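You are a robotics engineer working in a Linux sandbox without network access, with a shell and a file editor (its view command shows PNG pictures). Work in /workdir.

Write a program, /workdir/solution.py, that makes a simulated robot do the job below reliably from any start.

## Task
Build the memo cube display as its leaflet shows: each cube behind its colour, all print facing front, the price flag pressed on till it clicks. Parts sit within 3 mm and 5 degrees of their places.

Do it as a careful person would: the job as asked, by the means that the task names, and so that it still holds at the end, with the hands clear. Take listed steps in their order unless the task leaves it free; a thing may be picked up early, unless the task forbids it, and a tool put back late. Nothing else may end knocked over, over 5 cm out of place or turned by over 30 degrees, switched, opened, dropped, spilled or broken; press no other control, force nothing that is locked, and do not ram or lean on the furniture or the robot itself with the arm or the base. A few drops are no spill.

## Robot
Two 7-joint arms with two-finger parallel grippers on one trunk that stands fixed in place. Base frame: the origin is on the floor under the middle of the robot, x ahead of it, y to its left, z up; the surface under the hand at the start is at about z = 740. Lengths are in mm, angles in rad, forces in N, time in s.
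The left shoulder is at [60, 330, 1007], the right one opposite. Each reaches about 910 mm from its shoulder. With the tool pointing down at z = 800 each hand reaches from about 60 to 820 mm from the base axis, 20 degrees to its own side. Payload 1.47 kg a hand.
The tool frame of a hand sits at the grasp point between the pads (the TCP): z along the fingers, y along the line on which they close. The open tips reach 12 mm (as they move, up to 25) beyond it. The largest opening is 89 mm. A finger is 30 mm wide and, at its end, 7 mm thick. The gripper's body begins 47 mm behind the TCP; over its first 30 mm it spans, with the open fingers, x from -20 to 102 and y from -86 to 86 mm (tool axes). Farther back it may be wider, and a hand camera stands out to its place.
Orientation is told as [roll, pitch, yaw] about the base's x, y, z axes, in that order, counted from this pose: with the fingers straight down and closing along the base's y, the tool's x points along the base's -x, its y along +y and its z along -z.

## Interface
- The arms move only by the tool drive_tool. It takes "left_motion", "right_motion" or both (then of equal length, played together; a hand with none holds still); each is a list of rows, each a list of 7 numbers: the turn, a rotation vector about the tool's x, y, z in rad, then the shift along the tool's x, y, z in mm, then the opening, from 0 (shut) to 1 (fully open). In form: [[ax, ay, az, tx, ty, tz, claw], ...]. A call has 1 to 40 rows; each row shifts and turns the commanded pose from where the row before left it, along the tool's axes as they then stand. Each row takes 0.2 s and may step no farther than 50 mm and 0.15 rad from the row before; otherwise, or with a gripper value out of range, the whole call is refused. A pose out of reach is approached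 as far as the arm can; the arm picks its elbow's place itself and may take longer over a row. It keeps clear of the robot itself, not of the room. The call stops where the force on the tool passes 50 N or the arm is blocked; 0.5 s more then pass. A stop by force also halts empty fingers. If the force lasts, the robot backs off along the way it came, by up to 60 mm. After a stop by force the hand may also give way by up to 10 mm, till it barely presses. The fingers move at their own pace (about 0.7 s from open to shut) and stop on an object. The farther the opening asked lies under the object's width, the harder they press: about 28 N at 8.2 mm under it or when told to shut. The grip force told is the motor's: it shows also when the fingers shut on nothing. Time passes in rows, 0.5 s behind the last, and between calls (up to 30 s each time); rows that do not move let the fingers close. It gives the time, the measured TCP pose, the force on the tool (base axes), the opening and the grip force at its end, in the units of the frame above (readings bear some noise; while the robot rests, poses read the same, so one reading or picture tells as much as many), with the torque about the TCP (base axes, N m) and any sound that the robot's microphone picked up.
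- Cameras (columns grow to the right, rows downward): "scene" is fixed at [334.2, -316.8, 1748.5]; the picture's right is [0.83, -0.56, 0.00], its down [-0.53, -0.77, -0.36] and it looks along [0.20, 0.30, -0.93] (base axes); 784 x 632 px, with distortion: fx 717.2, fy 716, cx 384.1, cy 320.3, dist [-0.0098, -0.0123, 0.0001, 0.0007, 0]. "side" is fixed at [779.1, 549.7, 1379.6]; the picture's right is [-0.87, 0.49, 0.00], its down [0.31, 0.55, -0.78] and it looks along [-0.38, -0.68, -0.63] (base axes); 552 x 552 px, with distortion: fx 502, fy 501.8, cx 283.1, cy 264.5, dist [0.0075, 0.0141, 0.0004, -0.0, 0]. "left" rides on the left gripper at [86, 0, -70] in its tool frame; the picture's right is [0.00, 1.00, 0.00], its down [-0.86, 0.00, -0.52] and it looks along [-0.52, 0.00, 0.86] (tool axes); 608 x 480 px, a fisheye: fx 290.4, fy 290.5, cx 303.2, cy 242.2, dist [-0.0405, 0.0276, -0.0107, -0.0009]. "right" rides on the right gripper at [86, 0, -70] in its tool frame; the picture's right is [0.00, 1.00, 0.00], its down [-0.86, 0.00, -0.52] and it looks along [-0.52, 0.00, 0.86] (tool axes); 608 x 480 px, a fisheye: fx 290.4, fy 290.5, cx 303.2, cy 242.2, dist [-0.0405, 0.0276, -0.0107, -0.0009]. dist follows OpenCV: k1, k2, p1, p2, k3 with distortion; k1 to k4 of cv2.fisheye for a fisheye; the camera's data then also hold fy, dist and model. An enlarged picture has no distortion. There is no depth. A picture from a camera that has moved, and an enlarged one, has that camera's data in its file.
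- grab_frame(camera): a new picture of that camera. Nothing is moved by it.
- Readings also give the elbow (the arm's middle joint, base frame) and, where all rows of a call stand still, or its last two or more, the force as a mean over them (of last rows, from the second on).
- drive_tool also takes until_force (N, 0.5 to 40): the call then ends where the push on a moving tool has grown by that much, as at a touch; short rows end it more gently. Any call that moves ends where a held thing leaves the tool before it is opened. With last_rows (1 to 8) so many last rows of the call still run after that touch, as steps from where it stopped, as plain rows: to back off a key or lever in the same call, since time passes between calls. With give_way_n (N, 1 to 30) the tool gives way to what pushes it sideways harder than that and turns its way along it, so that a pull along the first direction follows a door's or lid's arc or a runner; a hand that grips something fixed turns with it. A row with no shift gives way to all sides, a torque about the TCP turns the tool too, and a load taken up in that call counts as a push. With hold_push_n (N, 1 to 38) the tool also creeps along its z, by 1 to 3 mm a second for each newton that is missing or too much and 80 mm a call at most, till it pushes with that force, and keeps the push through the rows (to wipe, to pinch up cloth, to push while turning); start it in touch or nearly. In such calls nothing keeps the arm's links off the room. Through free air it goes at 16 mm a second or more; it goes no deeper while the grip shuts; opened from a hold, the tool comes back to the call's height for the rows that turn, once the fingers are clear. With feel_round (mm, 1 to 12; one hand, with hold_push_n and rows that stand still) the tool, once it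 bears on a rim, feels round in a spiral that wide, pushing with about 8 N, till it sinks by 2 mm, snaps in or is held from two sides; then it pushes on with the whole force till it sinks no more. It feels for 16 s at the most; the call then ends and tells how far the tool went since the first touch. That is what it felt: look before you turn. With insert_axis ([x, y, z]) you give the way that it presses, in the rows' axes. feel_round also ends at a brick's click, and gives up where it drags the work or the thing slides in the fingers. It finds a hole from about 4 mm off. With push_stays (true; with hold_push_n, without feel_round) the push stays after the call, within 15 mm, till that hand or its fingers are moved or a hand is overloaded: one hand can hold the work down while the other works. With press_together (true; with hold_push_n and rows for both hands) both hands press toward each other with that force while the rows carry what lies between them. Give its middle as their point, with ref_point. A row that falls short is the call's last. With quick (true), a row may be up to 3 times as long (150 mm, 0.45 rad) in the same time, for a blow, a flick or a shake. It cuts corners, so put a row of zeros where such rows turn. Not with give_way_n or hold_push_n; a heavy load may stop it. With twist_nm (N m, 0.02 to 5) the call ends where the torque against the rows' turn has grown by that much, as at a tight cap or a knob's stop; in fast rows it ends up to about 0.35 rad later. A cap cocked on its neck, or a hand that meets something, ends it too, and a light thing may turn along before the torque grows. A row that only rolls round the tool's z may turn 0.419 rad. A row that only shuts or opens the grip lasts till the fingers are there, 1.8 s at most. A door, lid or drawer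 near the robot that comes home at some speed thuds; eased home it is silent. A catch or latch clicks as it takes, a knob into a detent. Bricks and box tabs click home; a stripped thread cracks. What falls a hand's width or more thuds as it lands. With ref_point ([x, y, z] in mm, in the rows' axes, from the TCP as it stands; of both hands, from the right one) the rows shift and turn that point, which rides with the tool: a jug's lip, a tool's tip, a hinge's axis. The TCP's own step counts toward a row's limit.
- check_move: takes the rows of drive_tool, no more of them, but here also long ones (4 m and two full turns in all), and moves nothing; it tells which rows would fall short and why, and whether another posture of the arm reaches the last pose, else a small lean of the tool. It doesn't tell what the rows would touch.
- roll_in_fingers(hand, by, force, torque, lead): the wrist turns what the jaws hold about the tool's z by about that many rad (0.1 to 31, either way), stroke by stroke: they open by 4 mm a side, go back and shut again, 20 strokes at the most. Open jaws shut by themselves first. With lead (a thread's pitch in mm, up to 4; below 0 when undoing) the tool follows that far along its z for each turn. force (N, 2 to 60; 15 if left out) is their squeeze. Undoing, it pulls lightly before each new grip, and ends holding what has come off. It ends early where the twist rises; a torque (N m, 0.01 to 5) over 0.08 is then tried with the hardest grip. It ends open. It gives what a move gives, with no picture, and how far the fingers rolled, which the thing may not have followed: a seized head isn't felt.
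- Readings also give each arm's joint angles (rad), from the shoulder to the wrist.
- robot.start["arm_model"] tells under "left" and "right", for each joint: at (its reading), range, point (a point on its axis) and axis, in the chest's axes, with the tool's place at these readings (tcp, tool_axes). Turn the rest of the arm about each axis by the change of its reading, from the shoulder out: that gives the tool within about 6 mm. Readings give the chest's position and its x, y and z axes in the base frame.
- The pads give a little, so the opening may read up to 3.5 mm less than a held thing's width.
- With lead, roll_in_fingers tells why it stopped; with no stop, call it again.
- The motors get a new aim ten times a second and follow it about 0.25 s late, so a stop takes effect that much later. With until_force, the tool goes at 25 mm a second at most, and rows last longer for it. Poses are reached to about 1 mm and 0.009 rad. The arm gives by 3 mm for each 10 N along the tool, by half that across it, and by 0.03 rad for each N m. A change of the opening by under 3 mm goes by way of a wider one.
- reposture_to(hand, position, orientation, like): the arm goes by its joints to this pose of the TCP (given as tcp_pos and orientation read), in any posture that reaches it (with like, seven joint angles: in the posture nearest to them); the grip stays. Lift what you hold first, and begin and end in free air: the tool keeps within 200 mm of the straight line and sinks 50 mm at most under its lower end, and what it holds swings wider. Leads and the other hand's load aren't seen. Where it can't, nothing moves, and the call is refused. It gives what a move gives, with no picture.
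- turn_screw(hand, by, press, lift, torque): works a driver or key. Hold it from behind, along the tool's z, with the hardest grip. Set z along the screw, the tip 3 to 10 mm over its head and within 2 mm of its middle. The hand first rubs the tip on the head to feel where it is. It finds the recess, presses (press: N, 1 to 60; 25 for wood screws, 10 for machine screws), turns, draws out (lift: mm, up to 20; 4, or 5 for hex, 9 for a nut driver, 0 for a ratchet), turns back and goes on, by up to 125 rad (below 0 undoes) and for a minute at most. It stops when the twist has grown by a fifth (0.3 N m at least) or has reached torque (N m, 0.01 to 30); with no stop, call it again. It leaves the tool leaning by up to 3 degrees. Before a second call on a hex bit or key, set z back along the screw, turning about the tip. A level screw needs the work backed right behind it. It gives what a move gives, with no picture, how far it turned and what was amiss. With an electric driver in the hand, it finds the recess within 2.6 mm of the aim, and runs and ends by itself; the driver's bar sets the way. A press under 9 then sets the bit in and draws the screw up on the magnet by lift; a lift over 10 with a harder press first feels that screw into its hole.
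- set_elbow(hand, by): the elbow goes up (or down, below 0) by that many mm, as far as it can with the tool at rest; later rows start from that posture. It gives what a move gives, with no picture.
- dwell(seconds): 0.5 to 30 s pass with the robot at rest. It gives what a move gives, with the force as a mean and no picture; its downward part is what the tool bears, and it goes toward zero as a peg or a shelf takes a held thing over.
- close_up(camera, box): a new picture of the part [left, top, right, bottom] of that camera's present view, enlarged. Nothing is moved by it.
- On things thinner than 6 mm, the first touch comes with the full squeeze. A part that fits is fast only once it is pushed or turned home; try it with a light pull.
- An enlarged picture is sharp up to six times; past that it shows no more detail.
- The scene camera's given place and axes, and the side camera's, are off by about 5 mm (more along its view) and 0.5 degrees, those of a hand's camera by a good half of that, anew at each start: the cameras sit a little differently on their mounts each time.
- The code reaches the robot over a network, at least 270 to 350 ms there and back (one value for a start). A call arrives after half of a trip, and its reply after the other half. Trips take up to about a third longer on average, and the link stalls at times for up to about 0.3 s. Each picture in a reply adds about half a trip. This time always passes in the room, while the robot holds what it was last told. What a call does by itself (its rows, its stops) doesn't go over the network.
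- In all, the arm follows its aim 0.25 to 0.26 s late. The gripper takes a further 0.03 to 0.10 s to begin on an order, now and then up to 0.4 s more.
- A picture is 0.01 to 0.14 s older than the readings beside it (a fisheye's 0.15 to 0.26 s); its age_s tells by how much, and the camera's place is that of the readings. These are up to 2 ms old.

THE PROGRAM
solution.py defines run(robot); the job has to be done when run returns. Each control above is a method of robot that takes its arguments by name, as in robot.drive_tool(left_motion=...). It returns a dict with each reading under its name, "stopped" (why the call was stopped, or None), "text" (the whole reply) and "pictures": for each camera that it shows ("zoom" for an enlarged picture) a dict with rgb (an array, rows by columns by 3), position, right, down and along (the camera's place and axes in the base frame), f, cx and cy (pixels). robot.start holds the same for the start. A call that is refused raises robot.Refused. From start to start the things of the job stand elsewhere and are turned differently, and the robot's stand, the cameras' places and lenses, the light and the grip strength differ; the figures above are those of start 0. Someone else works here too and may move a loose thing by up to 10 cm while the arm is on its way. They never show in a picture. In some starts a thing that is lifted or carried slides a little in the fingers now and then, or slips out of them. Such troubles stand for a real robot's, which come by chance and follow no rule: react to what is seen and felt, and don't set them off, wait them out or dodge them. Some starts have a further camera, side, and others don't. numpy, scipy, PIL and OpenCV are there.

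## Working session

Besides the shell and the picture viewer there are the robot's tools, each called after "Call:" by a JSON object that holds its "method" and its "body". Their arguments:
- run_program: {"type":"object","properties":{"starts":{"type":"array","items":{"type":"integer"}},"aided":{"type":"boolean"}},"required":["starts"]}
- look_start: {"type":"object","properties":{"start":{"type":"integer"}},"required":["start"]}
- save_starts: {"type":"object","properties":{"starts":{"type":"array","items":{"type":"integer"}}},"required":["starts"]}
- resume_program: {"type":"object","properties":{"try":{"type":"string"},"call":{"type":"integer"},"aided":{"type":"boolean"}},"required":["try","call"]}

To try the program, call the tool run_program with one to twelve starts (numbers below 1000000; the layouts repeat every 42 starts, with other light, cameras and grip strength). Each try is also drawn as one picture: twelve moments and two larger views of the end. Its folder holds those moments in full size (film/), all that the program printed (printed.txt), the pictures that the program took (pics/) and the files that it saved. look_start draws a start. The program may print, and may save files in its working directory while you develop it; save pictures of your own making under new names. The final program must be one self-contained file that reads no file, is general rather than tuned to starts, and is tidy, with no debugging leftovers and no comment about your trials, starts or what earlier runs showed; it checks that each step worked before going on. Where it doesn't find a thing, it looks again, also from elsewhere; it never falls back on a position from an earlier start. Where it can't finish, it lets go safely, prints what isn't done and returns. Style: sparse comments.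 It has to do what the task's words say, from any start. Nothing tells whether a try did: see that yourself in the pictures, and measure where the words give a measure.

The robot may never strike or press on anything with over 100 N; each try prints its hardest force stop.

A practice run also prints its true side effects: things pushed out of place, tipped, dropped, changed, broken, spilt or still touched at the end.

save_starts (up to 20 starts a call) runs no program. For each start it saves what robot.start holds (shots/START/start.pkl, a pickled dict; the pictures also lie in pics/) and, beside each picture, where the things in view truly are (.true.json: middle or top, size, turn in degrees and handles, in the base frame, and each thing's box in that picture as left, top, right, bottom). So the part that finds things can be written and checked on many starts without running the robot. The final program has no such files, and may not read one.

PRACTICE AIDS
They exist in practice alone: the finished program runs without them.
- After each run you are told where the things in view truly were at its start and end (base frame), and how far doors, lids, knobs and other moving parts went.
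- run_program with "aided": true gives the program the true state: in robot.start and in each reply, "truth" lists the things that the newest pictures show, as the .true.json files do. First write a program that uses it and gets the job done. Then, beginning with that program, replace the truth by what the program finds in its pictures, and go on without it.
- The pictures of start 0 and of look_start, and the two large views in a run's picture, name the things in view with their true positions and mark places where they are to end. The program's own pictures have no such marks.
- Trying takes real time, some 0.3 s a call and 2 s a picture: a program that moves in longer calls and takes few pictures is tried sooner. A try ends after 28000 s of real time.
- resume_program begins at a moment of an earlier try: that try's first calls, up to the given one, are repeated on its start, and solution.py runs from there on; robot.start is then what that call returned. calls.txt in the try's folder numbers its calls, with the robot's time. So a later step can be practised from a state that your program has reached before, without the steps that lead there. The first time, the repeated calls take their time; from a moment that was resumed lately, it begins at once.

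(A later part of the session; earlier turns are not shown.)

```bash
cd /workdir && cat src/00* src/10_geom.py src/20_view.py
```

```text
"""Builds the memo cube display: dividers, fence, cubes, header board, price flag."""
import collections
import contextlib
import functools
import itertools

import cv2
import numpy as np
from numpy.linalg import inv
from scipy.optimize import least_squares
from scipy.spatial import ConvexHull
from scipy.spatial.transform import Rotation

PI = np.pi
UP = np.array([0.0, 0.0, 1.0])


# ---------------------------------------------------------------- poses

def pose(at=(0, 0, 0), turn=(0, 0, 0)):
    T = np.eye(4)
    T[:3, :3] = Rotation.from_rotvec(turn).as_matrix()
    T[:3, 3] = at
    return T


def shift(x=0.0, y=0.0, z=0.0):
    return pose((x, y, z))


def turn(x=0.0, y=0.0, z=0.0):
    return pose(turn=(x, y, z))


def apply(T, points):
    return np.asarray(points, float) @ T[:3, :3].T + T[:3, 3]


def rotvec(T):
    return Rotation.from_matrix(T[:3, :3]).as_rotvec()


def yaw_of(T):
    return np.arctan2(T[1, 0], T[0, 0])


def norm(v):
    return np.linalg.norm(v, axis=-1)


def unit(v):
    return v / np.maximum(norm(v), 1e-9)[..., None]


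def wrap(angle):
    return (angle + PI) % (2 * PI) - PI


def level(T):
    return pose(T[:3, 3], (0, 0, yaw_of(T)))


def about(point, motion):
    return shift(*point) @ motion @ shift(*-np.asarray(point))


def between(A, B, share):
    D = inv(A) @ B
    return A @ pose(D[:3, 3] * share, rotvec(D) * share)


def grid(*axes):
    return np.stack(np.meshgrid(*axes, indexing='ij'), -1).astype(float)


def best_fit(fits):
    """Of these pairs of a pose and its support, the best."""
    return max(fits, key=lambda found: found[1])


def apart(A, B):
    """Distance and angle between two poses."""
    D = inv(A) @ B
    return norm(D[:3, 3]), norm(rotvec(D))


# ---------------------------------------------------------------- shapes

def box(x0, x1, y0, y1, z0, z1):
    return np.array(list(itertools.product((x0, x1), (y0, y1), (z0, z1))), float)


def slab(outline, half=1.5):
    """A plate in the x-z plane; a third number gives a corner's own half thickness."""
    return np.array([(p[0], side * (p[2] if len(p) > 2 else half), p[1])
                     for p in outline for side in (-1, 1)], float)


class Shape:
    """A union of convex pieces, with sample points on its edges and faces; the real edges may be off by `play`."""

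    def __init__(self, name, pieces, colours=(), step=2.0, play=0.4):
        self.name, self.pieces, self.colours, self.play = name, pieces, colours, play
        self.thickness = np.ptp(pieces[-1][:, 1])
        self.corners = np.vstack(pieces)
        self.low, self.high = self.corners.min(0), self.corners.max(0)
        self.middle, self.radius = (self.low + self.high) / 2, norm(self.high - self.low) / 2
        hulls = [ConvexHull(p) for p in pieces]
        planes = [np.unique(h.equations.round(6), axis=0) for h in hulls]
        self.planes = np.vstack(planes)
        self.first = np.cumsum([0] + [len(p) for p in planes[:-1]])
        edges = np.vstack([self._edge_samples(h, step) for h in hulls])
        edges = edges[(self.depths(edges[:, :3]) < 0.1).sum(1) == 1]
        self.points, self.tangents, self.normal_a, self.normal_b = np.split(edges, 4, axis=1)
        self.sharp = (self.normal_a * self.normal_b).sum(1) < 0.6
        faces = np.vstack([self._face_samples(h, 2.5 * step) for h in hulls])
        faces = faces[self.depths(faces[:, :3] + 0.2 * faces[:, 3:]).min(1) > 0]
        self.skin, self.skin_normals = faces[:, :3], faces[:, 3:]

    @staticmethod
    def _edge_samples(hull, step):
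        rows = []
        for i, corners in enumerate(hull.simplices):
            for k, j in enumerate(hull.neighbors[i]):
                a, b = hull.equations[i, :3], hull.equations[j, :3]
                if j > i and a @ b < 0.999:
                    p, q = hull.points[np.delete(corners, k)]
                    n = max(1, round(norm(q - p) / step))
                    rows += [[*(p + (q - p) * (m + 0.5) / n), *unit(q - p), *a, *b] for m in range(n)]
        return np.array(rows)

    @staticmethod
    def _face_samples(hull, step):
        rows, rng = [], np.random.default_rng(0)
        for corners, plane in zip(hull.points[hull.simplices], hull.equations):
            area = norm(np.cross(corners[1] - corners[0], corners[2] - corners[0])) / 2
            for weights in rng.dirichlet((1, 1, 1), int(area / step ** 2 + rng.random())):
                rows.append([*(weights @ corners), *plane[:3]])
        return np.array(rows).reshape(-1, 6)

    def depths(self, points):
        """How far each point lies outside each piece (negative inside)."""
        return np.maximum.reduceat(points @ self.planes[:, :3].T + self.planes[:, 3], self.first, axis=1)

    def hides(self, points, eye, grow=-0.05):
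        """Which points this shape hides from the eye; both in the shape's frame."""
        normals = self.planes[:, :3].astype(np.float32)
        start = points.astype(np.float32) @ normals.T + np.float32(self.planes[:, 3] - grow)
        change = np.float32(normals @ eye + self.planes[:, 3] - grow) - start
        at = -start / np.where(np.abs(change) < 1e-6, 1e-6, change)
        enter = np.maximum.reduceat(np.where(change < -1e-6, at, 0), self.first, axis=1)
        leave = np.minimum.reduceat(np.where(change < -1e-6, 1, at), self.first, axis=1)
        return (np.maximum(enter, 0) < np.minimum(leave, 1)).any(1)


# Each part's frame: origin under its middle, x to the right and y to the back as seen from its front.
TABLE = 740.0
PITCH, FLOOR, RIM, SLOT_FLOOR = 55.55, 11.0, 35.0, 8.0
FENCE_Y, BACK_Y, HEADER_Y, SLOT_Y = -37.5, 16.6, 42.45, (-46.8, 24.0)
TAB_X, HEADER_TOP = 65.0, 115.0


def make_base():
    end, wall, front, back, foot = 118.5, 109.85, -52.0, 52.5, 3.0
    pieces = [box(-end, end, front, back, foot, SLOT_FLOOR), box(-wall, wall, front, SLOT_Y[0], SLOT_FLOOR, FLOOR),
              box(-wall, wall, SLOT_Y[1], HEADER_Y - 2, SLOT_FLOOR, RIM),
              box(-wall, wall, HEADER_Y + 2, back, SLOT_FLOOR, RIM)]
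    sides = [-wall, -PITCH - 2, -PITCH + 2, -2, 2, PITCH - 2, PITCH + 2, wall]
    for x0, x1 in zip(sides[::2], sides[1::2]):
        pieces += [box(x0, x1, SLOT_Y[0], BACK_Y, SLOT_FLOOR, FLOOR), box(x0, x1, BACK_Y, SLOT_Y[1], SLOT_FLOOR, RIM)]
    for side in (-1, 1):
        pieces += [box(side * wall, side * end, front, FENCE_Y - 2, SLOT_FLOOR, RIM),
                   box(side * wall, side * end, FENCE_Y + 2, back, SLOT_FLOOR, RIM),
                   box(side * 114.2, side * end, FENCE_Y - 2, FENCE_Y + 2, SLOT_FLOOR, RIM),
                   box(side * 100.5, side * wall, HEADER_Y - 2, HEADER_Y + 2, SLOT_FLOOR, RIM)]
    return Shape('base', pieces, ('white', 'grey'), 3.0)


def make_divider():
    """Its x runs from the back end to the notched front end."""
    return Shape('divider', [
        slab([(-33.7, 0, 0.6), (33.7, 0, 0.6), (35, 2), (35, 15), (-35, 15), (-35, 2)]),
        slab([(-35, 15), (24.5, 15), (24.5, 29), (22.5, 33), (-35, 33)]),
        slab([(28.5, 15), (35, 15), (35, 33), (30.5, 33), (28.5, 29)])], ('dark', 'grey'), 1.5)


def make_fence():
    sides = [-113.5, -PITCH - 2, -PITCH + 2, -2, 2, PITCH - 2, PITCH + 2, 113.5]
    pieces = [box(-113.5, 113.5, -1.5, 1.5, 12, 24)]
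    for x0, x1 in zip(sides[::2], sides[1::2]):
        pieces.append(slab([(x0 + 1.6, 0), (x1 - 1.6, 0), (x1, 3), (x1, 12), (x0, 12), (x0, 3)]))
    return Shape('fence', pieces, ('dark', 'grey'))


def make_header():
    tab = slab([(-10, 0), (10, 0), (10, 7), (8.2, 10, 0.6), (-8.2, 10, 0.6), (-10, 7)]) + (TAB_X, 0, HEADER_TOP)
    board = slab([(-98.5, 0, 0.6), (98.5, 0, 0.6), (100, 2), (100, HEADER_TOP), (-100, HEADER_TOP), (-100, 2)])
    return Shape('header', [board, tab], ('teal',), 2.5)


def make_flag():
    angles = np.linspace(-1.16, PI + 1.16, 24)
    return Shape('flag', [box(-16, 16, -9, 9, 0, 18),
                          slab([(24 * np.cos(a), 40 + 24 * np.sin(a)) for a in angles], 1.2)], ('orange',), 1.5)


BASE, DIVIDER, FENCE, HEADER, FLAG = make_base(), make_divider(), make_fence(), make_header(), make_flag()
COLOURS = ('yellow', 'blue', 'green', 'pink')
CUBES = {c: Shape(c + ' cube', [box(-25.3, 25.3, -25.3, 25.3, 0.2, 49.8)], (c,)) for c in COLOURS}
# The piece of its holder that hides a plate's foot, in the plate's frame.
HOLDERS = {shape: Shape('holder', [box(-half, half, side * 2, side * 19, -6, top) for side in (-1, 1)], step=6.0)
           for shape, half, top in ((DIVIDER, 27.5, 10), (FENCE, 85, 12), (HEADER, 85, 12))}
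BAYS = (-83.45, -27.8, 27.8, 83.45)
SIGN = Shape('sign', HEADER.pieces + [piece + (TAB_X, 0, HEADER_TOP) for piece in FLAG.pieces])

# Where a part shows which way it faces: the notch, the patches, the lettering.
MARKS = {DIVIDER: grid(np.arange(21, 32, 0.4), [-1.6, 1.6], range(22, 27)),
         FENCE: grid(range(-108, 109, 2), [-1.6], [15, 17, 19]),
         HEADER: grid(range(-70, 71, 2), [-1.6], range(82, 104, 3)),
         FLAG: grid(np.arange(-15, 15, 0.7), [-1.6], range(34, 47))}
MARKS = {shape: points.reshape(-1, 3) for shape, points in MARKS.items()}


def fingertip(width):
    """How far the tips reach beyond the TCP at this opening."""
    return np.sqrt(55.0 ** 2 - (width / 2 - 8.5) ** 2) - 29.6


@functools.lru_cache(None)
def hand_shape(width):
    """The gripper in its tool frame; the pads come first, the hand camera last."""
    tip, gap = fingertip(width), width / 2
    swing = gap * 0.8
    pads, links = [], []
    for side in (-1, 1):
        pads.append(box(-16, 16, side * gap, side * (gap + 6), tip - 42, tip))
        links += [box(-8.5, 8.5, side * (gap + 6), side * (gap + 13), tip - 44, tip - 8),
                  np.array([(x, side * y, z) for x in (-12, 12) for y, z in
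                            [(gap + 1, tip - 42), (gap + 14, tip - 36), (gap + 23, tip - 51), (53 + swing, tip - 57 - swing / 3),
                             (53 + swing, tip - 66 - swing / 3), (45, -85), (8, -60)]])]
    body = [np.vstack([box(-20, 22, -53, 53, -47, -47), box(-22, 37, -53, 53, -125, -125)]),
            box(-46, -20, -20, 20, -118, -78), box(-45, 45, -45, 45, -290, -125),
            np.vstack([box(72, 102, -15, 15, -90, -58), box(25, 35, -6, 6, -118, -106)])]
    return Shape('hand', pads + links + body, step=2.5)


@functools.lru_cache(None)
def fingers_shape(width):
    """The gripper as its own camera sees it."""
    return Shape('fingers', hand_shape(width).pieces[:7], step=20.0)


# ---------------------------------------------------------------- pictures

# Against the table's wood: log red/green, log blue/green, and the range of the log brightness.
TINTS = {'wood': [(0, 0, -0.5, 0.4), (0.07, -0.08, -0.8, 0.2), (-0.06, 0.08, 0, 0.4)],
         'white': [(-0.22, 0.3, 0.2, 1.2)],
         'grey': [(-0.22, 0.3, -0.3, 0)],
         'dark': [(-0.2, 0.27, -3, -0.5), (-0.1, 0.13, -3, -0.8)],
         'yellow': [(-0.16, -0.33, -0.4, 0.6), (-0.17, -0.12, 0.25, 0.8)],
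         'blue': [(-0.55, 0.41, -0.2, 0.7)],
         'green': [(-0.39, 0.03, -0.3, 0.7)],
         'pink': [(0.22, 0.31, -0.3, 0.7), (0.02, 0.31, 0.4, 0.9)],
         'orange': [(0.45, -0.25, -0.9, 0.4), (0.3, -0.02, -0.6, 0.5), (0.5, -0.55, -0.9, 0.2)],
         'teal': [(-0.8, 0.26, -1.4, 0.1), (-0.5, 0.22, -1.2, -0.3)],
         'other': [(-0.6, 1.1, -1.5, 0.3), (1.0, 0.3, -1.5, 0.2), (0.6, 0.25, -1.5, -0.1), (-0.9, -0.3, -1.5, 0)]}
MOUNT_SLACK = (4, 4, 4, 0.8, 0.8, 0.8)


class Camera:
    """What a camera's pictures share: the lens, the correction of its place and how the wood looks."""

    def __init__(self, name, picture):
        self.name, self.lens, self.mount = name, picture, np.eye(4)
        view = View(picture, self)
        table = grid(range(300, 760, 12), range(-460, 300, 12), [TABLE]).reshape(-1, 3)
        self.wood = np.median(np.log(sample(view.smooth(1), view.project(table[view.sees(table)])) + 4), axis=0)


class View:
    def __init__(self, picture, camera):
        self.camera = camera
        self.rgb = np.asarray(picture['rgb'])
        self.height, self.width = self.rgb.shape[:2]
        self.stated = np.eye(4)
        axes = np.column_stack([picture['right'], picture['down'], picture['along']])
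        self.stated[:3, :3] = Rotation.from_matrix(axes).as_matrix()
        self.stated[:3, 3] = picture['position']
        self.focal = np.array([picture['f'], picture.get('fy', picture['f'])], float)
        self.centre = np.array([picture['cx'], picture['cy']], float)
        self.model, self.dist = picture.get('model'), np.array(picture.get('dist', ()), float)
        self.blockers = []
        self._smooth = {}

    @property
    def pose(self):
        return self.stated @ self.camera.mount

    @property
    def eye(self):
        return self.pose[:3, 3]

    def pixels(self, local):
        side = np.maximum(norm(local[..., :2]), 1e-9)[..., None]
        if self.model == 'fisheye':
            angle = np.arctan2(side, local[..., 2:])
            flat = local[..., :2] / side * angle * np.polyval([*self.dist[::-1], 1], np.minimum(angle, 1.4) ** 2)
        else:
            flat = local[..., :2] / np.maximum(local[..., 2:], 1e-3)
            if self.model:
                r2 = np.minimum((flat ** 2).sum(-1, keepdims=True), 1.5)
                flat = flat * (1 + self.dist[0] * r2 + self.dist[1] * r2 ** 2)
        return flat * self.focal + self.centre

    def project(self, points):
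        return self.pixels(apply(inv(self.pose), points))

    def rays(self, pixels):
        flat = (np.asarray(pixels, float) - self.centre) / self.focal
        size = np.maximum(norm(flat), 1e-9)[..., None]
        ideal = size.copy()
        if self.model:
            terms = [*self.dist[::-1], 1] if self.model == 'fisheye' else [self.dist[1], self.dist[0], 1]
            for _ in range(5):
                ideal = size / np.polyval(terms, np.minimum(ideal, 1.4) ** 2)
        angle = ideal if self.model == 'fisheye' else np.arctan(ideal)
        return np.concatenate([flat / size * np.sin(angle), np.cos(angle)], -1) @ self.pose[:3, :3].T

    def on_level(self, pixels, z):
        rays = self.rays(pixels)
        return self.eye + rays * ((z - self.eye[2]) / np.minimum(rays[..., 2], -1e-3))[..., None]

    def inside(self, pixels, margin=3):
        ok = ((pixels >= margin) & (pixels < np.array([self.width, self.height]) - 1 - margin)).all(-1)
        if self.model == 'fisheye':
            ok &= norm((pixels - self.centre) / self.focal) < 1.0
        return ok

    def scale(self, point):
        """Pixels to the millimetre at that point."""
        across = self.pose[:3, 0]
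        return norm(self.project(point + across) - self.project(point))

    def smooth(self, sigma):
        sigma = round(2 * sigma) / 2
        if sigma not in self._smooth:
            self._smooth[sigma] = cv2.GaussianBlur(self.rgb.astype(np.float32), (0, 0), sigma)
        return self._smooth[sigma]

    def tints(self):
        d = np.log(self.smooth(1) + 4) - self.camera.wood
        red, blue, light = d[..., 0] - d[..., 1], d[..., 2] - d[..., 1], d.mean(-1)
        return np.argmin([np.min([(red - r) ** 2 + (blue - b) ** 2 + 0.3 * (light - light.clip(low, high)) ** 2
                                  for r, b, low, high in kinds], axis=0) for kinds in TINTS.values()], axis=0)

    def mask(self, colours):
        return np.isin(self.tints, [list(TINTS).index(c) for c in colours]).astype(np.float32)

    def shows(self, colours, points):
        """How far each point lies on one of these colours, 0 to 1."""
        return sample(self.mask(colours), self.project(points))

    def sees(self, points, others=(), margin=-0.05):
        """Which points lie in the picture and are hidden neither by a hand nor by the other things."""
        ok, sight = self.inside(self.project(points)), unit(points - self.eye)
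        for shape, T, grow in self.blockers + [(s, T, margin) for s, T in others]:
            toward = apply(T, shape.middle) - self.eye
            near = ok & (norm(np.cross(sight, toward)) < shape.radius + 2 * grow)
            if near.any():
                ok[near] = ~shape.hides(apply(inv(T), points[near]), apply(inv(T), self.eye), grow)
        return ok


def sample(image, pixels):
    flat = np.asarray(pixels, np.float32).reshape(-1, 2)
    rows = len(flat) // 1024 + 1
    grid = np.zeros((rows * 1024, 2), np.float32)
    grid[:len(flat)] = flat
    out = cv2.remap(image, grid.reshape(rows, 1024, 2), None, cv2.INTER_LINEAR, borderMode=cv2.BORDER_REPLICATE)
    return out.reshape(rows * 1024, *image.shape[2:])[:len(flat)].reshape(*np.shape(pixels)[:-1], *image.shape[2:])


class Outline:
    """The edges of a posed shape that one view shows."""

    def __init__(self, view, shape, T, others=()):
        self.view = view
        sight = unit(apply(inv(T), view.eye) - shape.points)
        a, b = (shape.normal_a * sight).sum(1), (shape.normal_b * sight).sum(1)
        rim = a * b <= 0
        ok = (rim | shape.sharp) & (np.maximum(a, b) > 0.02) & (np.abs((shape.tangents * sight).sum(1)) < 0.97)
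        ok[ok] = view.sees(apply(T, shape.points[ok]), [(shape, T), *others])
        self.points, self.rim, self.count = shape.points[ok], rim[ok], int(ok.sum())
        world = apply(T, self.points)
        self.pixels = view.project(world)
        self.along = unit(view.project(world + 0.1 * shape.tangents[ok] @ T[:3, :3].T) - self.pixels)
        self.across = self.along[:, ::-1] * [1, -1]
        outward = view.project(world + 0.1 * (shape.normal_a + shape.normal_b)[ok] @ T[:3, :3].T) - self.pixels
        self.across *= np.where((outward * self.across).sum(1) < 0, -1, 1)[:, None]
        self.scale = view.scale(apply(T, shape.middle))

    def strength(self, offsets, sigma):
        """How strong an edge the picture has at these offsets across each sample."""
        at = self.pixels[:, None] + offsets[:, None] * self.across[:, None]
        image, step = self.view.smooth(sigma), 0.8 * sigma * self.across[:, None]
        slope = sum(sample(image, at + step + t * self.along[:, None]) - sample(image, at - step + t * self.along[:, None])
                    for t in (-2, 0, 2))
        level = sample(self.view.smooth(5), self.pixels).mean(-1) + 20
        return np.sqrt((slope ** 2).mean(-1)) / (3 * level[:, None])

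    def border(self, offsets):
        """How plainly the shape's own colour ends at these offsets across each sample of its silhouette."""
        def tint(offsets):
            d = np.log(sample(self.view.smooth(1), self.pixels[:, None] + offsets[:, None] * self.across[:, None]) + 4)
            return np.stack([d[..., 0] - d[..., 1], d[..., 2] - d[..., 1], 0.3 * d.mean(-1)], -1)

        own = np.median(tint(np.linspace(-30, -14, 5) * self.scale).reshape(-1, 3), axis=0)
        inner, outer = (np.exp(-(norm(tint(offsets + mm * self.scale) - own) / 0.2) ** 2) for mm in (-1.7, 1.7))
        return np.maximum(inner - outer, 0) * self.rim[:, None]

    def match(self, reach):
        """For each sample, the offset (px) to the likeliest edge within reach (mm), and its weight."""
        reach = max(reach * self.scale, 2.0)
        offsets = np.arange(-np.ceil(reach) - 1, np.ceil(reach) + 1.1, 0.5)
        g = self.strength(offsets, 1.0)
        left, mid, right = g[:, :-2], g[:, 1:-1], g[:, 2:]
        merit = np.where((mid >= left) & (mid > right) & (mid > 0.025),
                         mid / (mid + 0.15) * np.exp(-(offsets[1:-1] / reach) ** 2), 0)
        rows, best = np.arange(self.count), merit.argmax(1)
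        l, m, r = left[rows, best], mid[rows, best], right[rows, best]
        found = offsets[1:-1][best] + 0.25 * (l - r) / np.minimum(l - 2 * m + r, -1e-6)
        valid = merit[rows, best] > 0
        return np.where(valid, found, 0), valid * m / (m + 0.08)


def nudge(values):
    """A small motion: three shifts in mm, three turns in hundredths of a radian."""
    return pose(values[:3], np.asarray(values[3:]) / 100)


def slopes(outline, place, count):
    """How the samples move across their edges (px) with each number that `place` takes."""
    at = [outline.view.pixels(apply(place(step), outline.points)) for step in np.eye(count + 1, count) * 0.01]
    return np.array([((p - at[-1]) * outline.across).sum(1) / 0.01 for p in at[:-1]]).T


def search(shape, T, views, span, others=(), frame=None, by_colour=False):
    """The pose within +-span (a nudge in `frame`, at most three of it free) that best meets the pictures' edges."""
    frame = T if frame is None else frame
    held = inv(frame) @ T
    outlines = [o for o in (Outline(v, shape, T, others) for v in views) if o.count > 10]
    if not outlines:
        return T
    lever = norm(apply(held, shape.corners)).max() / 100
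    fine = max(0.7, 1 / max(o.scale for o in outlines), max(span[:3]) / 14)
    steps = [np.linspace(-s, s, 2 * min(14, int(np.ceil(s * (lever if i > 2 else 1) / fine))) + 1)
             for i, s in enumerate(span)]
    tries = grid(*steps).reshape(-1, 6).astype(np.float32)
    score = np.zeros(len(tries))
    for o in outlines:
        some = slice(None, None, 1 + o.count // 350)
        J = slopes(o, lambda x: inv(o.view.pose) @ frame @ nudge(x) @ held, 6)[some].astype(np.float32)
        moves = np.rint(J @ tries.T).astype(int)
        most = min(np.abs(moves).max(), 300)
        offsets = np.arange(-most, most + 1.0)
        g = o.strength(offsets, float(np.clip(0.45 * fine * o.scale, 1, 3)))[some]
        g = g / (g + 0.2)
        if by_colour:
            g = 0.5 * g + o.border(offsets)[some]
        score += np.take_along_axis(g, np.clip(moves + most, 0, 2 * most), 1).sum(0) * some.step
    score *= 1 - 0.03 * ((tries / np.maximum(span, 1e-6)) ** 2).sum(1)
    return frame @ nudge(tries[score.argmax()]) @ held


def fit(shape, T, views, slack, others=(), frame=None, reach=2.0, cameras=()):
    """Fits the shape's edges; slack is the spread allowed to each number of a nudge in `frame`.

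    The mounts of the named cameras are fitted along. Returns the pose and the share of its edges that were found.
    """
    frame = T if frame is None else frame
    held = inv(frame) @ T
    before = [c.mount for c in cameras]
    stiffness = np.diag(1 / np.maximum([*slack, *MOUNT_SLACK * len(cameras)], 1e-3) ** 2)
    x, support = np.zeros(len(stiffness)), 0.0

    def mount(camera, x):
        if camera not in cameras:
            return camera.mount
        i = cameras.index(camera)
        return before[i] @ nudge(x[6 + 6 * i:12 + 6 * i])

    for now in np.geomspace(reach, 1.75 * shape.play, 5 if reach <= 2 else 9):
        rows = []
        for view in views:
            o = Outline(view, shape, T, others)
            if o.count > 5:
                J = slopes(o, lambda d: inv(view.stated @ mount(view.camera, x + d)) @ frame @ nudge((x + d)[:6]) @ held,
                           len(x))
                rows.append(np.column_stack([J, *o.match(now), np.full((o.count, 2), (o.scale, min(1, 100 / o.count)))]))
        if not rows:
            return T, 0.0
        rows = np.vstack(rows)
        J, (offset, weight, scale, share) = rows[:, :-4], rows[:, -4:].T
        step = np.zeros(len(x))
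        for _ in range(5):
            w = share * weight / (1 + ((offset - J @ step) / np.maximum(0.45 * now * scale, 0.8)) ** 2) ** 2
            step = np.linalg.solve((J.T * w) @ J + stiffness, (J.T * w) @ offset - stiffness @ x)
        x += step
        T = frame @ nudge(x[:6]) @ held
        for camera in cameras:
            camera.mount = mount(camera, x)
        support = np.mean((weight > 0.3) & (np.abs(offset - J @ step) < np.maximum(shape.play * scale, 0.8)))
    return T, support


def remount(shape, poses, views):
    """Sets the mount of the camera that took these views so that the poses found in them are one; gives that pose."""
    seen = [view.project(apply(T, shape.corners)) for view, T in zip(views, poses)]

    def misses(x):
        views[0].camera.mount, corners = nudge(x[6:]), apply(poses[0] @ nudge(x[:6]), shape.corners)
        pixels = np.ravel([view.project(corners) for view in views]) - np.ravel(seen)
        return np.append(pixels / 10, x[6:] / MOUNT_SLACK)

    x = least_squares(misses, np.zeros(12), loss='soft_l1', f_scale=0.2).x
    views[0].camera.mount = nudge(x[6:])
    return poses[0] @ nudge(x[:6])cat: 'src/00*': No such file or directory
```

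```bash
cd /workdir && cat src/30_find.py src/40_rig.py
```

```text
# ---------------------------------------------------------------- finding things

CELL, INK = 2.0, 0.18
WORKPLACE = np.array([(250, -580), (830, 470)])


def silhouette(shape, T, eye):
    """The outline that a posed shape covers on the table, as seen from the eye."""
    corners = apply(T, shape.corners)
    if corners[:, 2].min() > TABLE + 4:
        corners[:, 2] = corners[:, 2].clip(TABLE + 18)
    sight = corners - eye
    flat = eye[:2] + sight[:, :2] * ((TABLE - eye[2]) / np.minimum(sight[:, 2], -40))[:, None]
    return cv2.convexHull(flat.astype(np.float32))[:, 0]


def locate(view, shape, rest, others=(), near=None, radius=130.0):
    """Where the view may show this shape, lying as `rest` up to a turn about the vertical: (score, pose), best first."""
    size = 2 * shape.radius
    low, high = WORKPLACE if near is None else (near[:2] - radius, near[:2] + radius)
    origin = np.floor(low - 1.5 * size)
    table = grid(*[np.arange(a, b + 1.5 * size, CELL) for a, b in zip(origin, high)], [TABLE])[:, :, 0]
    coarse = table[::3, ::3]
    seen = view.sees(coarse.reshape(-1, 3), others, 3.0).reshape(coarse.shape[:2]).astype(np.float32)
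    seen = cv2.erode(cv2.resize(seen, table.shape[1::-1]), np.ones((3, 3)))
    wood = view.shows(['wood'], table)
    beyond = cv2.blur((1 - wood) * view.inside(view.project(table)), (85, 85)) > 0.8
    beyond = cv2.dilate(beyond.astype(np.uint8), np.ones((61, 61))) * (cv2.blur(wood, (25, 25)) < 0.7)
    own = view.shows(shape.colours, table) * seen * (1 - beyond)
    inner = cv2.dilate(0.6 * own + (0.4 - 1.4 * wood) * seen * (1 - beyond), np.ones((2, 2)))
    maps = np.dstack([inner, wood * seen - own + 0.4 * (1 - seen)]).astype(np.float32)
    rest = shift(*-apply(rest, shape.middle) * (1, 1, 0)) @ rest
    gain = 1 - (apply(rest, shape.middle)[2] - TABLE) / (view.eye[2] - TABLE)

    def match(at, yaw, slack):
        T = shift(*at) @ turn(z=yaw) @ rest
        outline = (silhouette(shape, T, view.eye) - origin) / CELL
        first, last = np.floor(outline.min(0)).astype(int) - 5, np.ceil(outline.max(0)).astype(int) + 6
        if (first < slack).any() or (last + slack > maps.shape[:2]).any():
            return -1.0, at, yaw
        mask = np.zeros(last - first, np.uint8)
        cv2.fillConvexPoly(mask, np.rint((outline - first)[:, ::-1] * 16).astype(np.int32), 1, cv2.LINE_8, 4)
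        away = cv2.distanceTransform(1 - mask, cv2.DIST_L2, 3)
        ring = (away > 1.2) & (away < 4)
        template = np.dstack([mask / mask.sum(), ring / ring.sum()]).astype(np.float32) / 2
        window = maps[first[0] - slack:last[0] + slack, first[1] - slack:last[1] + slack]
        _, score, _, (column, row) = cv2.minMaxLoc(cv2.matchTemplate(window, template, cv2.TM_CCORR))
        return score, at + (np.array([row, column]) - slack) * CELL * gain, yaw

    by_wood = cv2.blur(wood * seen, (int(size * 0.6) // 2 + 8,) * 2) > 0.15
    spots = view.eye[:2] + (table[(own > 0.5) & by_wood][:, :2] - view.eye[:2]) * gain
    spots = spots[((spots > low) & (spots < high)).all(1)]
    step = 30 + size / 8
    cells, counts = np.unique(np.rint(spots / step), axis=0, return_counts=True)
    turns = np.linspace(0, PI, int(size / 5), endpoint=False)
    rough = [max((match(cell * step, yaw, int(step / CELL * 0.8)) for yaw in turns), key=lambda m: m[0])
             for cell in cells[counts >= 3]]
    found = []
    for score, at, yaw in sorted(rough, key=lambda m: -m[0])[:12]:
        for span in (turns[1], turns[1] / 3):
            score, at, yaw = max((match(at, yaw + d, 4) for d in np.linspace(-span, span, 7)), key=lambda m: m[0])
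        found.append((score, shift(*at) @ turn(z=yaw) @ rest))
    found.sort(key=lambda f: -f[0])
    return [(score, T) for i, (score, T) in enumerate(found)
            if all(norm(T[:2, 3] - U[:2, 3]) > 22 for _, U in found[:i])]


def table_under(view):
    """The spot of the table behind every third pixel."""
    return view.on_level(grid(range(0, view.height, 3), range(0, view.width, 3))[..., ::-1], TABLE)


def unexplained(view, colours, known):
    """The pixels of these colours that belong neither to a known part nor to what stands round the workplace."""
    spots, mask = table_under(view), 0
    flat, size = spots.reshape(-1, 3), spots.shape[:2]
    near = ((spots[..., :2] > WORKPLACE[0]) & (spots[..., :2] < WORKPLACE[1] + 40)).all(-1)
    foreign = np.uint8((view.tints[::3, ::3] != 0) & view.sees(flat, known).reshape(size))
    _, blobs = cv2.connectedComponents(cv2.morphologyEx(foreign, cv2.MORPH_OPEN, np.ones((4, 4))))
    outside = np.bincount(blobs.ravel(), ~near.ravel()) > 0.35 * np.bincount(blobs.ravel())
    near &= cv2.dilate(np.uint8(outside[blobs] & (blobs > 0)), np.ones((7, 7))) == 0
    for colour in colours:
        alike = [(shape, T) for shape, T in known if colour in shape.colours and shape is not BASE]
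        free = np.float32(near & view.sees(flat, alike, 2.0).reshape(size))
        mask = mask + view.mask([colour]) * cv2.resize(free, (view.width, view.height))
    return mask


def tumbled(views, shape, spot, known):
    """Poses near the spot, turned any way, in which the shape's outline holds its colours in all views; best first."""
    rng, centre, some = np.random.default_rng(0), shape.skin.mean(0), slice(None, None, len(shape.points) // 70)
    points, a, b = shape.points[some] - centre, shape.normal_a[some], shape.normal_b[some]
    masks = [unexplained(view, shape.colours + COLOURS * (shape is FENCE), known) for view in views]

    def rate(at, turns, blur):
        R, scores = turns.as_matrix(), []
        for view, mask in zip(views, masks):
            image = cv2.GaussianBlur(mask, (0, 0), 0.7 * blur * view.scale(spot))
            sight = np.einsum('nji,nj->ni', R, view.eye - at)[:, None] - points
            rim = (sight * a).sum(-1) * (sight * b).sum(-1) < 0
            inner, outer = (sample(image, view.project(at[:, None] + (points + d * (a + b)) @ R.transpose(0, 2, 1)))
                            for d in (-blur, blur))
            scores.append(((1.3 * inner - outer) * rim).sum(1) / np.maximum(rim.sum(1), 1))
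        sunk = TABLE - 2 - at[:, 2] - (R[:, 2] @ points.T).min(1)
        return np.mean(scores, axis=0) - sunk.clip(0) / 30

    cells = grid(*[np.arange(-190, 191, 5)] * 2, np.arange(2, 100, 5)).reshape(-1, 3) + (*spot[:2], TABLE)
    weights = np.exp(-(norm(cells - spot) / 130) ** 2)
    for view, mask in zip(views, masks):
        weights *= np.where(view.sees(cells), 0.02 + sample(cv2.blur(mask, (7, 7)), view.project(cells)), 0.15)
    at = cells[rng.choice(len(cells), 12000, p=weights / weights.sum())]
    turns = Rotation.random(len(at), 0).as_matrix()
    flat = Rotation.from_euler('xz', np.column_stack([rng.integers(0, 4, 6000) * PI / 2, rng.uniform(-PI, PI, 6000)]))
    turns = Rotation.from_matrix(np.vstack([turns[:6000], flat.as_matrix()]))
    for kept, stride in zip(np.geomspace(400, 40, 16).astype(int), np.geomspace(8, 1, 16)):
        blur = max(2.0, 0.7 * stride)
        best = np.argsort(-rate(at, turns, blur))[:kept].repeat(14)
        moved = np.arange(len(best))[:, None] % 14 > 0
        at = at[best] + moved * rng.normal(0, 0.7 * stride, (len(best), 3))
        turns = turns[best] * Rotation.from_rotvec(moved * rng.normal(0, stride, (len(best), 3)) / np.sqrt(
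            (points ** 2).sum(1).mean() - (points ** 2).mean(0)) * 0.7)
        best = rate(at, turns, blur).reshape(-1, 14).argmax(1) + 14 * np.arange(len(best) // 14)
        at, turns = at[best], turns[best]
    scores = rate(at, turns, 2.0)
    found = [(scores[i], pose(at[i], turns[i].as_rotvec()) @ shift(*-centre)) for i in np.argsort(-scores)]
    return [(score, T) for i, (score, T) in enumerate(found)
            if all(shape.depths(apply(inv(U) @ T, shape.corners)).min(1).mean() > 5 for _, U in found[:i])]


def colours_at(views, shape, T, points, others):
    """The log colours, against the wood, of these points of a posed shape, from the view that shows most of them."""
    world = apply(T, points)
    square = [abs(unit(apply(inv(T), view.eye) - shape.middle)[1]) for view in views]
    seen = [view.sees(world, [(shape, T), *others]) & (cos > 0.22) for cos, view in zip(square, views)]
    best = np.argmax([some.sum() * cos ** 2 for some, cos in zip(seen, square)])
    view = views[best]
    return np.log(sample(view.smooth(1), view.project(world))[seen[best]] + 4) - view.camera.wood


def label_ink(views, cube, T, others):
    """How much ink lies where the label's bold line belongs, for each quarter turn of the cube; nothing if unseen."""
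    world = apply(T, grid(np.linspace(-22, 22, 111), np.linspace(-22, 22, 111), [50.1])[:, :, 0])
    ink, weight = 0, 1e-6
    for view in views:
        light = np.log(sample(view.smooth(0.5), view.project(world)).max(-1) + 4)
        seen = view.sees(world.reshape(-1, 3), [(cube, T), *others]).reshape(light.shape)
        seen = seen * max(0, unit(view.eye - world[55, 55]) @ T[:3, 2] - 0.2)
        ink, weight = ink + cv2.morphologyEx(light, cv2.MORPH_BLACKHAT, np.ones((9, 9))) * seen, weight + seen
    return np.array([np.rot90(ink / weight, -quarters)[15:96, 58:73].mean() for quarters in range(4)])


def label_side(cube, T, views, others):
    """The cube's pose with z through its label or, if none shows, through the side that shows least."""
    faces = [T @ about(cube.middle, turn(*PI / 2 * np.array(axis)))
             for axis in ((0, 0, 0), (1, 0, 0), (2, 0, 0), (3, 0, 0), (0, 1, 0), (0, 3, 0))]
    inks = [label_ink(views, cube, U, others).max() for U in faces]
    dbg('label', np.round(inks, 2), np.round([U[2, 2] for U in faces], 2))
    if max(inks) > INK:
        return faces[np.argmax(inks)]
    return faces[np.argmin([ink + (abs(U[2, 2]) > 0.7) for ink, U in zip(inks, faces)])]


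def facing(shape, T, views, others):
    """The pose turned so that the print (or the notch) lies where the shape has it."""
    if shape in CUBES.values():
        scores = label_ink(views, shape, T, others)
    else:
        seen = [colours_at(views, shape, U, MARKS[shape], others) for U in (T, T @ turn(z=PI))]
        scores = [marks.std(0).max() if len(marks) > len(MARKS[shape]) / 5 else 0.2 for marks in seen]
    dbg('facing', shape.name, np.round(scores, 2))
    return T @ turn(z=2 * PI * np.argmax(scores) / len(scores))


def patch_colours(T, views, others):
    """The colours on the fence, from left to right; None if they aren't plain to see."""
    misses = []
    for x in BAYS:
        seen = colours_at(views, FENCE, T, grid(np.arange(x - 14, x + 14), [-1.6], [15, 16.5, 18]).reshape(-1, 3), others)
        if len(seen) < 10:
            return None
        red, green, blue = np.median(seen, axis=0)
        misses.append([np.hypot(red - green - TINTS[c][0][0], blue - green - TINTS[c][0][1]) for c in COLOURS])
    order = min(itertools.permutations(range(4)), key=lambda p: np.choose(p, np.transpose(misses)).sum())
    dbg('patches', order, np.round(np.array(misses, float), 2).tolist())
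    return [COLOURS[i] for i in order] if np.choose(order, np.transpose(misses)).mean() < 0.3 else None


class FreeSpace:
    """What the pictures prove of the room between the known things."""

    def __init__(self, views, known):
        self.maps = []
        for view in views:
            spots = table_under(view)
            flat = spots.reshape(-1, 3)
            explained = (view.sees(flat) & ~view.sees(flat, known, 4.0)).reshape(spots.shape[:2]).astype(np.uint8)
            free = cv2.resize(explained, (view.width, view.height), interpolation=cv2.INTER_NEAREST) | (view.tints == 0)
            self.maps.append((view, cv2.distanceTransform(free, cv2.DIST_L2, 3)))

    def room(self, points):
        """The least distance that each point can have from anything unknown."""
        return np.max([sample(away, view.project(points)) * view.inside(view.project(points))
                       * norm(points - view.eye) / view.focal[0] for view, away in self.maps], axis=0)


# ---------------------------------------------------------------- the robot

DOWN = np.diag([-1.0, 1.0, -1.0, 1.0])
OPEN, HIGH, CAMERA_AT = 89.0, 945.0, (86.2, 0.0, -70.0)


class Trouble(Exception):
    """A step did not work."""


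class Hopeless(Trouble):
    """Another try would not help."""


class Astray(Trouble):
    """A part has ended up somewhere near a spot."""

    def __init__(self, text, spot):
        super().__init__(text)
        self.spot = spot


def tool_at(at, yaw=0.0, lean=0.0):
    """The tool pointing down, its camera looking toward `yaw` and raised by `lean`."""
    return shift(*at) @ turn(z=yaw) @ turn(y=-lean) @ DOWN


def heading(tool):
    return np.arctan2(-tool[0, 1], tool[1, 1])


def raised(T, by):
    return shift(z=by) @ T


def at_least(T, height):
    return raised(T, max(0.0, height - T[2, 3]))


class Rig:
    """The robot's readings, cameras and arms."""

    def __init__(self, robot):
        self.robot, self.readings, self.snaps = robot, dict(robot.start), 0
        self.cameras = {name: Camera(name, picture) for name, picture in robot.start['pictures'].items()}
        self.arms = {side: Arm(self, side) for side in ('left', 'right')}

    def call(self, name, **arguments):
        try:
            reply = getattr(self.robot, name)(**arguments)
        except self.robot.Refused as refusal:
            raise Trouble(f'{name} was refused: {refusal}')
        self.readings.update(reply)
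        self.snaps += any(line.startswith('heard') and 'snap' in line for line in reply['text'].splitlines())
        dbg('  sound', sound(self)) if sound(self) else None
        return reply

    def view(self, picture, camera):
        view = View(picture, self.cameras[camera])
        if camera in self.arms:
            view.stated[:3, 3] += self.arms[camera].camera_bias
        for arm in self.arms.values():
            own = arm.side == camera
            shape = (fingers_shape if own else hand_shape)(round(arm.width))
            view.blockers.append((shape, arm.pose, 1.0 if own else 3.0))
        return view

    def preview(self, camera, tool=None):
        """A view with no picture: what the camera has in sight, a hand's from that pose of its tool."""
        view = View(self.cameras[camera].lens, self.cameras[camera])
        if camera in self.arms:
            arm = self.arms[camera]
            tool = arm.pose if tool is None else tool
            view.stated, view.blockers = tool @ arm.camera, [(fingers_shape(round(arm.opening)), tool, 4.0)]
        return view

    def look(self, camera):
        return self.view(self.call('grab_frame', camera=camera)['pictures'][camera], camera)

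    def zoom(self, camera, points, margin=12.0):
        """An enlarged picture that holds these points, as far as the camera shows them."""
        blank = self.preview(camera)
        size, reach = np.array([blank.width, blank.height]), 0.78 * blank.focal[0] if camera in self.arms else np.inf
        pixels = np.clip(np.clip(blank.project(points), size / 2 - reach, size / 2 + reach), 0, size)
        half = np.ptp(pixels, axis=0) / 2 + margin * blank.scale(np.mean(points, axis=0))
        half = np.minimum(np.maximum(half, max(half.max() * 0.6, size[0] / 12)), size / 2)
        middle = np.clip((pixels.min(0) + pixels.max(0)) / 2, half, size - half)
        part = [int(v) for v in (*(middle - half), *(middle + half))]
        return self.view(self.call('close_up', camera=camera, box=part)['pictures']['zoom'], camera)


class Arm:
    """One arm; the biases make its readings, its camera's and those of the other arm agree."""

    def __init__(self, rig, side):
        self.rig, self.side, self.bias, self.camera_bias = rig, side, np.zeros(3), np.zeros(3)
        self.sign = 1 if side == 'left' else -1
        self.shoulder = np.array(rig.readings['chest position']) + rig.readings['arm_model'][side]['point'][0]
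        self.camera = inv(self.pose) @ View(rig.cameras[side].lens, None).stated
        self.camera[:3, 3] = CAMERA_AT
        self.aim, self.opening, self.load, self.held, self.span = self.pose, OPEN, None, None, 0.0
        self.home = tool_at((300, self.sign * 520, 1080), self.sign * 1.2)

    def reading(self, name):
        return np.array(self.rig.readings[f'{self.side}_{name}'], float)

    @property
    def pose(self):
        T = shift(*self.reading('tcp_pos') + self.bias)
        T[:3, :3] = Rotation.from_euler('xyz', self.reading('orientation')).as_matrix()
        return T @ DOWN

    @property
    def width(self):
        return float(np.clip(self.reading('width'), 0, OPEN))

    @property
    def carried(self):
        return self.pose @ self.held

    def rebias(self, by):
        self.bias, self.camera_bias, self.aim = self.bias + by, self.camera_bias + by, shift(*by) @ self.aim

    def wrist(self, tool):
        return apply(tool, (0, 0, -247)) - self.shoulder

    def spare_reach(self, tool):
        wrist = self.wrist(tool)
        return 645 - np.hypot(norm(wrist[:2]) - 76 * max(-tool[2, 2], 0), wrist[2])

    def within_reach(self, tool):
        """The pose, drawn toward the shoulder as far as it has to be."""
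        while self.spare_reach(tool) < 12:
            tool = shift(*unit(self.wrist(tool)[:2]) * -4) @ tool
        return tool

    def last_joint(self, tool):
        """Where the last joint would stand with the tool there, and the tool's turn on the way."""
        now = self.reading('joint angles')[6]
        forearm = self.wrist(self.aim) + self.shoulder - self.reading('elbow')
        bearings = [np.arctan2(v[1], v[0]) for v in (forearm, self.wrist(tool))]
        swing = wrap(bearings[1] - bearings[0])
        joint = wrap(now + self.sign * (heading(tool) - heading(self.aim) - swing) + 0.1) - 0.1
        return joint, self.sign * (joint - now) + swing

    def strain(self, tool):
        return 12 * max(0, abs(self.last_joint(tool)[0]) - 2.75) + max(0, 25 - self.spare_reach(tool)) / 5

    def drive(self, poses, **options):
        """One call through these poses, a row each; tells why it was stopped, if it was."""
        rows, start, last = [], self.aim, self.aim
        for T in poses:
            step, last = inv(last) @ T, T
            rows.append([float(v) for v in (*rotvec(step), *step[:3, 3], np.clip(self.opening / OPEN, 0, 1))])
        stopped = self.rig.call('drive_tool', **{f'{self.side}_motion': rows}, **options)['stopped']
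        if stopped and 'until_force' in options:
            way = (last - self.aim)[:3, 3]
            last = between(self.aim, last, way @ (self.pose - self.aim)[:3, 3] / (way @ way))
        elif stopped or 'hold_push_n' in options:
            last = self.pose
        distance, angle = apart(last, self.pose)
        self.aim = self.pose if distance > 5 + 0.8 * norm(self.reading('ft_force')) or angle > 0.05 else last
        self.check_hold(start)
        return stopped

    def check_hold(self, start):
        if self.load and self.width < self.span - 2 - self.span / 15:
            name, self.load, back = self.load.name, None, (start - self.pose)[:3, 3]
            dbg('LOST', name, self.pose[:3, 3].round(), self.width, tail(self.rig))
            raise Astray(f'the {name} slipped out of the fingers', self.pose[:3, 3] + unit(back) * min(norm(back), 60))

    @staticmethod
    def path(start, goal, step, spin=None):
        """Even steps from start to goal; spin is the turn about the vertical on the way."""
        if spin is None:
            spin = wrap(heading(goal) - heading(start))
        rest = rotvec(inv(turn(z=spin) @ start) @ goal)
        way = goal[:3, 3] - start[:3, 3]
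        count = max(1, int(np.ceil(max(norm(way) / step, (abs(spin) + norm(rest)) / 0.14))))
        poses = [turn(z=spin * t) @ start @ turn(*(rest * t)) for t in np.arange(1, count + 1) / count]
        for i, T in enumerate(poses):
            T[:3, 3] = start[:3, 3] + way * (i + 1) / count
        return poses

    def follow(self, poses, **options):
        """Drives through the poses; tells whether the tool got to the last."""
        for i in range(0, len(poses), 40):
            if self.drive(poses[i:i + 40], **options):
                return False
        distance, angle = apart(poses[-1], self.pose)
        return distance < 10 and angle < 0.05

    def line(self, goal, step=30.0, **options):
        return self.follow(self.path(self.aim, goal, step), **options)

    def through(self, stops):
        """Goes through these poses, which may point any way."""
        legs = [self.path(start, goal, 30.0, 0.0) for start, goal in zip([self.aim, *stops], stops)]
        if not self.follow(sum(legs, []) + stops[-1:]):
            raise Trouble(f'the {self.side} hand could not turn')
        dbg('through', self.side, self.reading('joint angles'), self.reading('elbow'))

    def feel(self, goal, step, leeway=3.0):
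        """Goes to the goal so slowly that a touch can stop it; tells whether one did, within the leeway."""
        touched = not self.line(goal, step, until_force=4)
        if touched and apart(goal, self.pose)[0] > leeway:
            raise Trouble(f'the {self.side} hand met something')
        return touched

    def travel(self, goal, height=HIGH):
        """Goes up to that height, over to the goal and down; wide turns are made away from the table's back."""
        for attempt in range(4):
            if self.aim[2, 3] > HIGH - 80:
                self.raise_elbow()
            joint, spin = self.last_joint(goal)
            if attempt == 2 and abs(joint) > 2.6:
                spin -= self.sign * np.sign(joint) * 2 * PI
            stops = [at_least(T, height) for T in (self.aim, self.aim, goal, goal)]
            if abs(spin) > 0.6:
                stops[1:3] = [shift(x=min(0, 540 - T[0, 3])) @ T for T in stops[1:3]]
            poses, last = [], self.aim
            for i, T in enumerate([*map(self.within_reach, stops), goal]):
                if max(apart(last, T)) > 0.01 or i == 2:
                    poses += self.path(last, T, 45.0, spin if i == 2 else None)
                    last = T
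            if self.follow(poses + [goal]):
                dbg('  at', self.side[0], goal[:3, 3].round(), round(joint, 2), self.reading('joint angles'), quiet=True)
                return
            dbg('travel short', self.side, goal[:3, 3].round(), apart(goal, self.pose), round(joint, 2), self.reading('joint angles'), self.rig.readings['stopped'])
            if self.rig.readings['stopped']:
                break
        raise Trouble(f'the {self.side} hand did not get to {goal[:3, 3].round()}')

    def park(self):
        if apart(self.pose, self.home)[0] > 20:
            self.travel(self.home, HIGH + 40)

    def raise_elbow(self):
        """Brings the elbow back over the line from the shoulder to the wrist."""
        aside = unit(np.cross(self.wrist(self.aim), UP)) @ (self.reading('elbow') - self.shoulder)
        if abs(aside) > 70:
            with contextlib.suppress(Trouble):
                self.rig.call('set_elbow', hand=self.side, by=300.0)
                self.aim = self.pose
                dbg('  elbow', round(aside), self.reading('joint angles'), quiet=True)

    def settle(self, goal, points):
        """Moves to the goal so that these points (tool frame) stand over their places."""
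        self.follow(self.path(self.aim, goal, 15.0) + [goal])
        for gain in (0.8, 0.5, 0.3):
            want, now = apply(goal, points).mean(0), apply(self.pose, points).mean(0)
            twist = rotvec(goal @ inv(self.pose))
            dbg('  settle', (want - now).round(2), (twist * 1000).round(1), quiet=True)
            if norm(want - now) < 0.8 and norm(twist) < 0.009 or norm(self.reading('ft_force')) > 8:
                break
            self.line(pose(now + gain * (want - now), gain * twist) @ shift(*-now) @ self.aim)

    def grip(self, opening):
        self.opening = opening
        self.drive([self.aim])

    def watching(self, point, yaw, slope, distance):
        """The tool pose whose camera looks at the point, toward `yaw` and down by `slope`."""
        tool = tool_at((0, 0, 0), yaw, np.arctan2(self.camera[2, 2], -self.camera[0, 2]) - slope)
        tool[:3, 3] = point - apply(tool @ self.camera, (0, 0, distance))
        return tool
```

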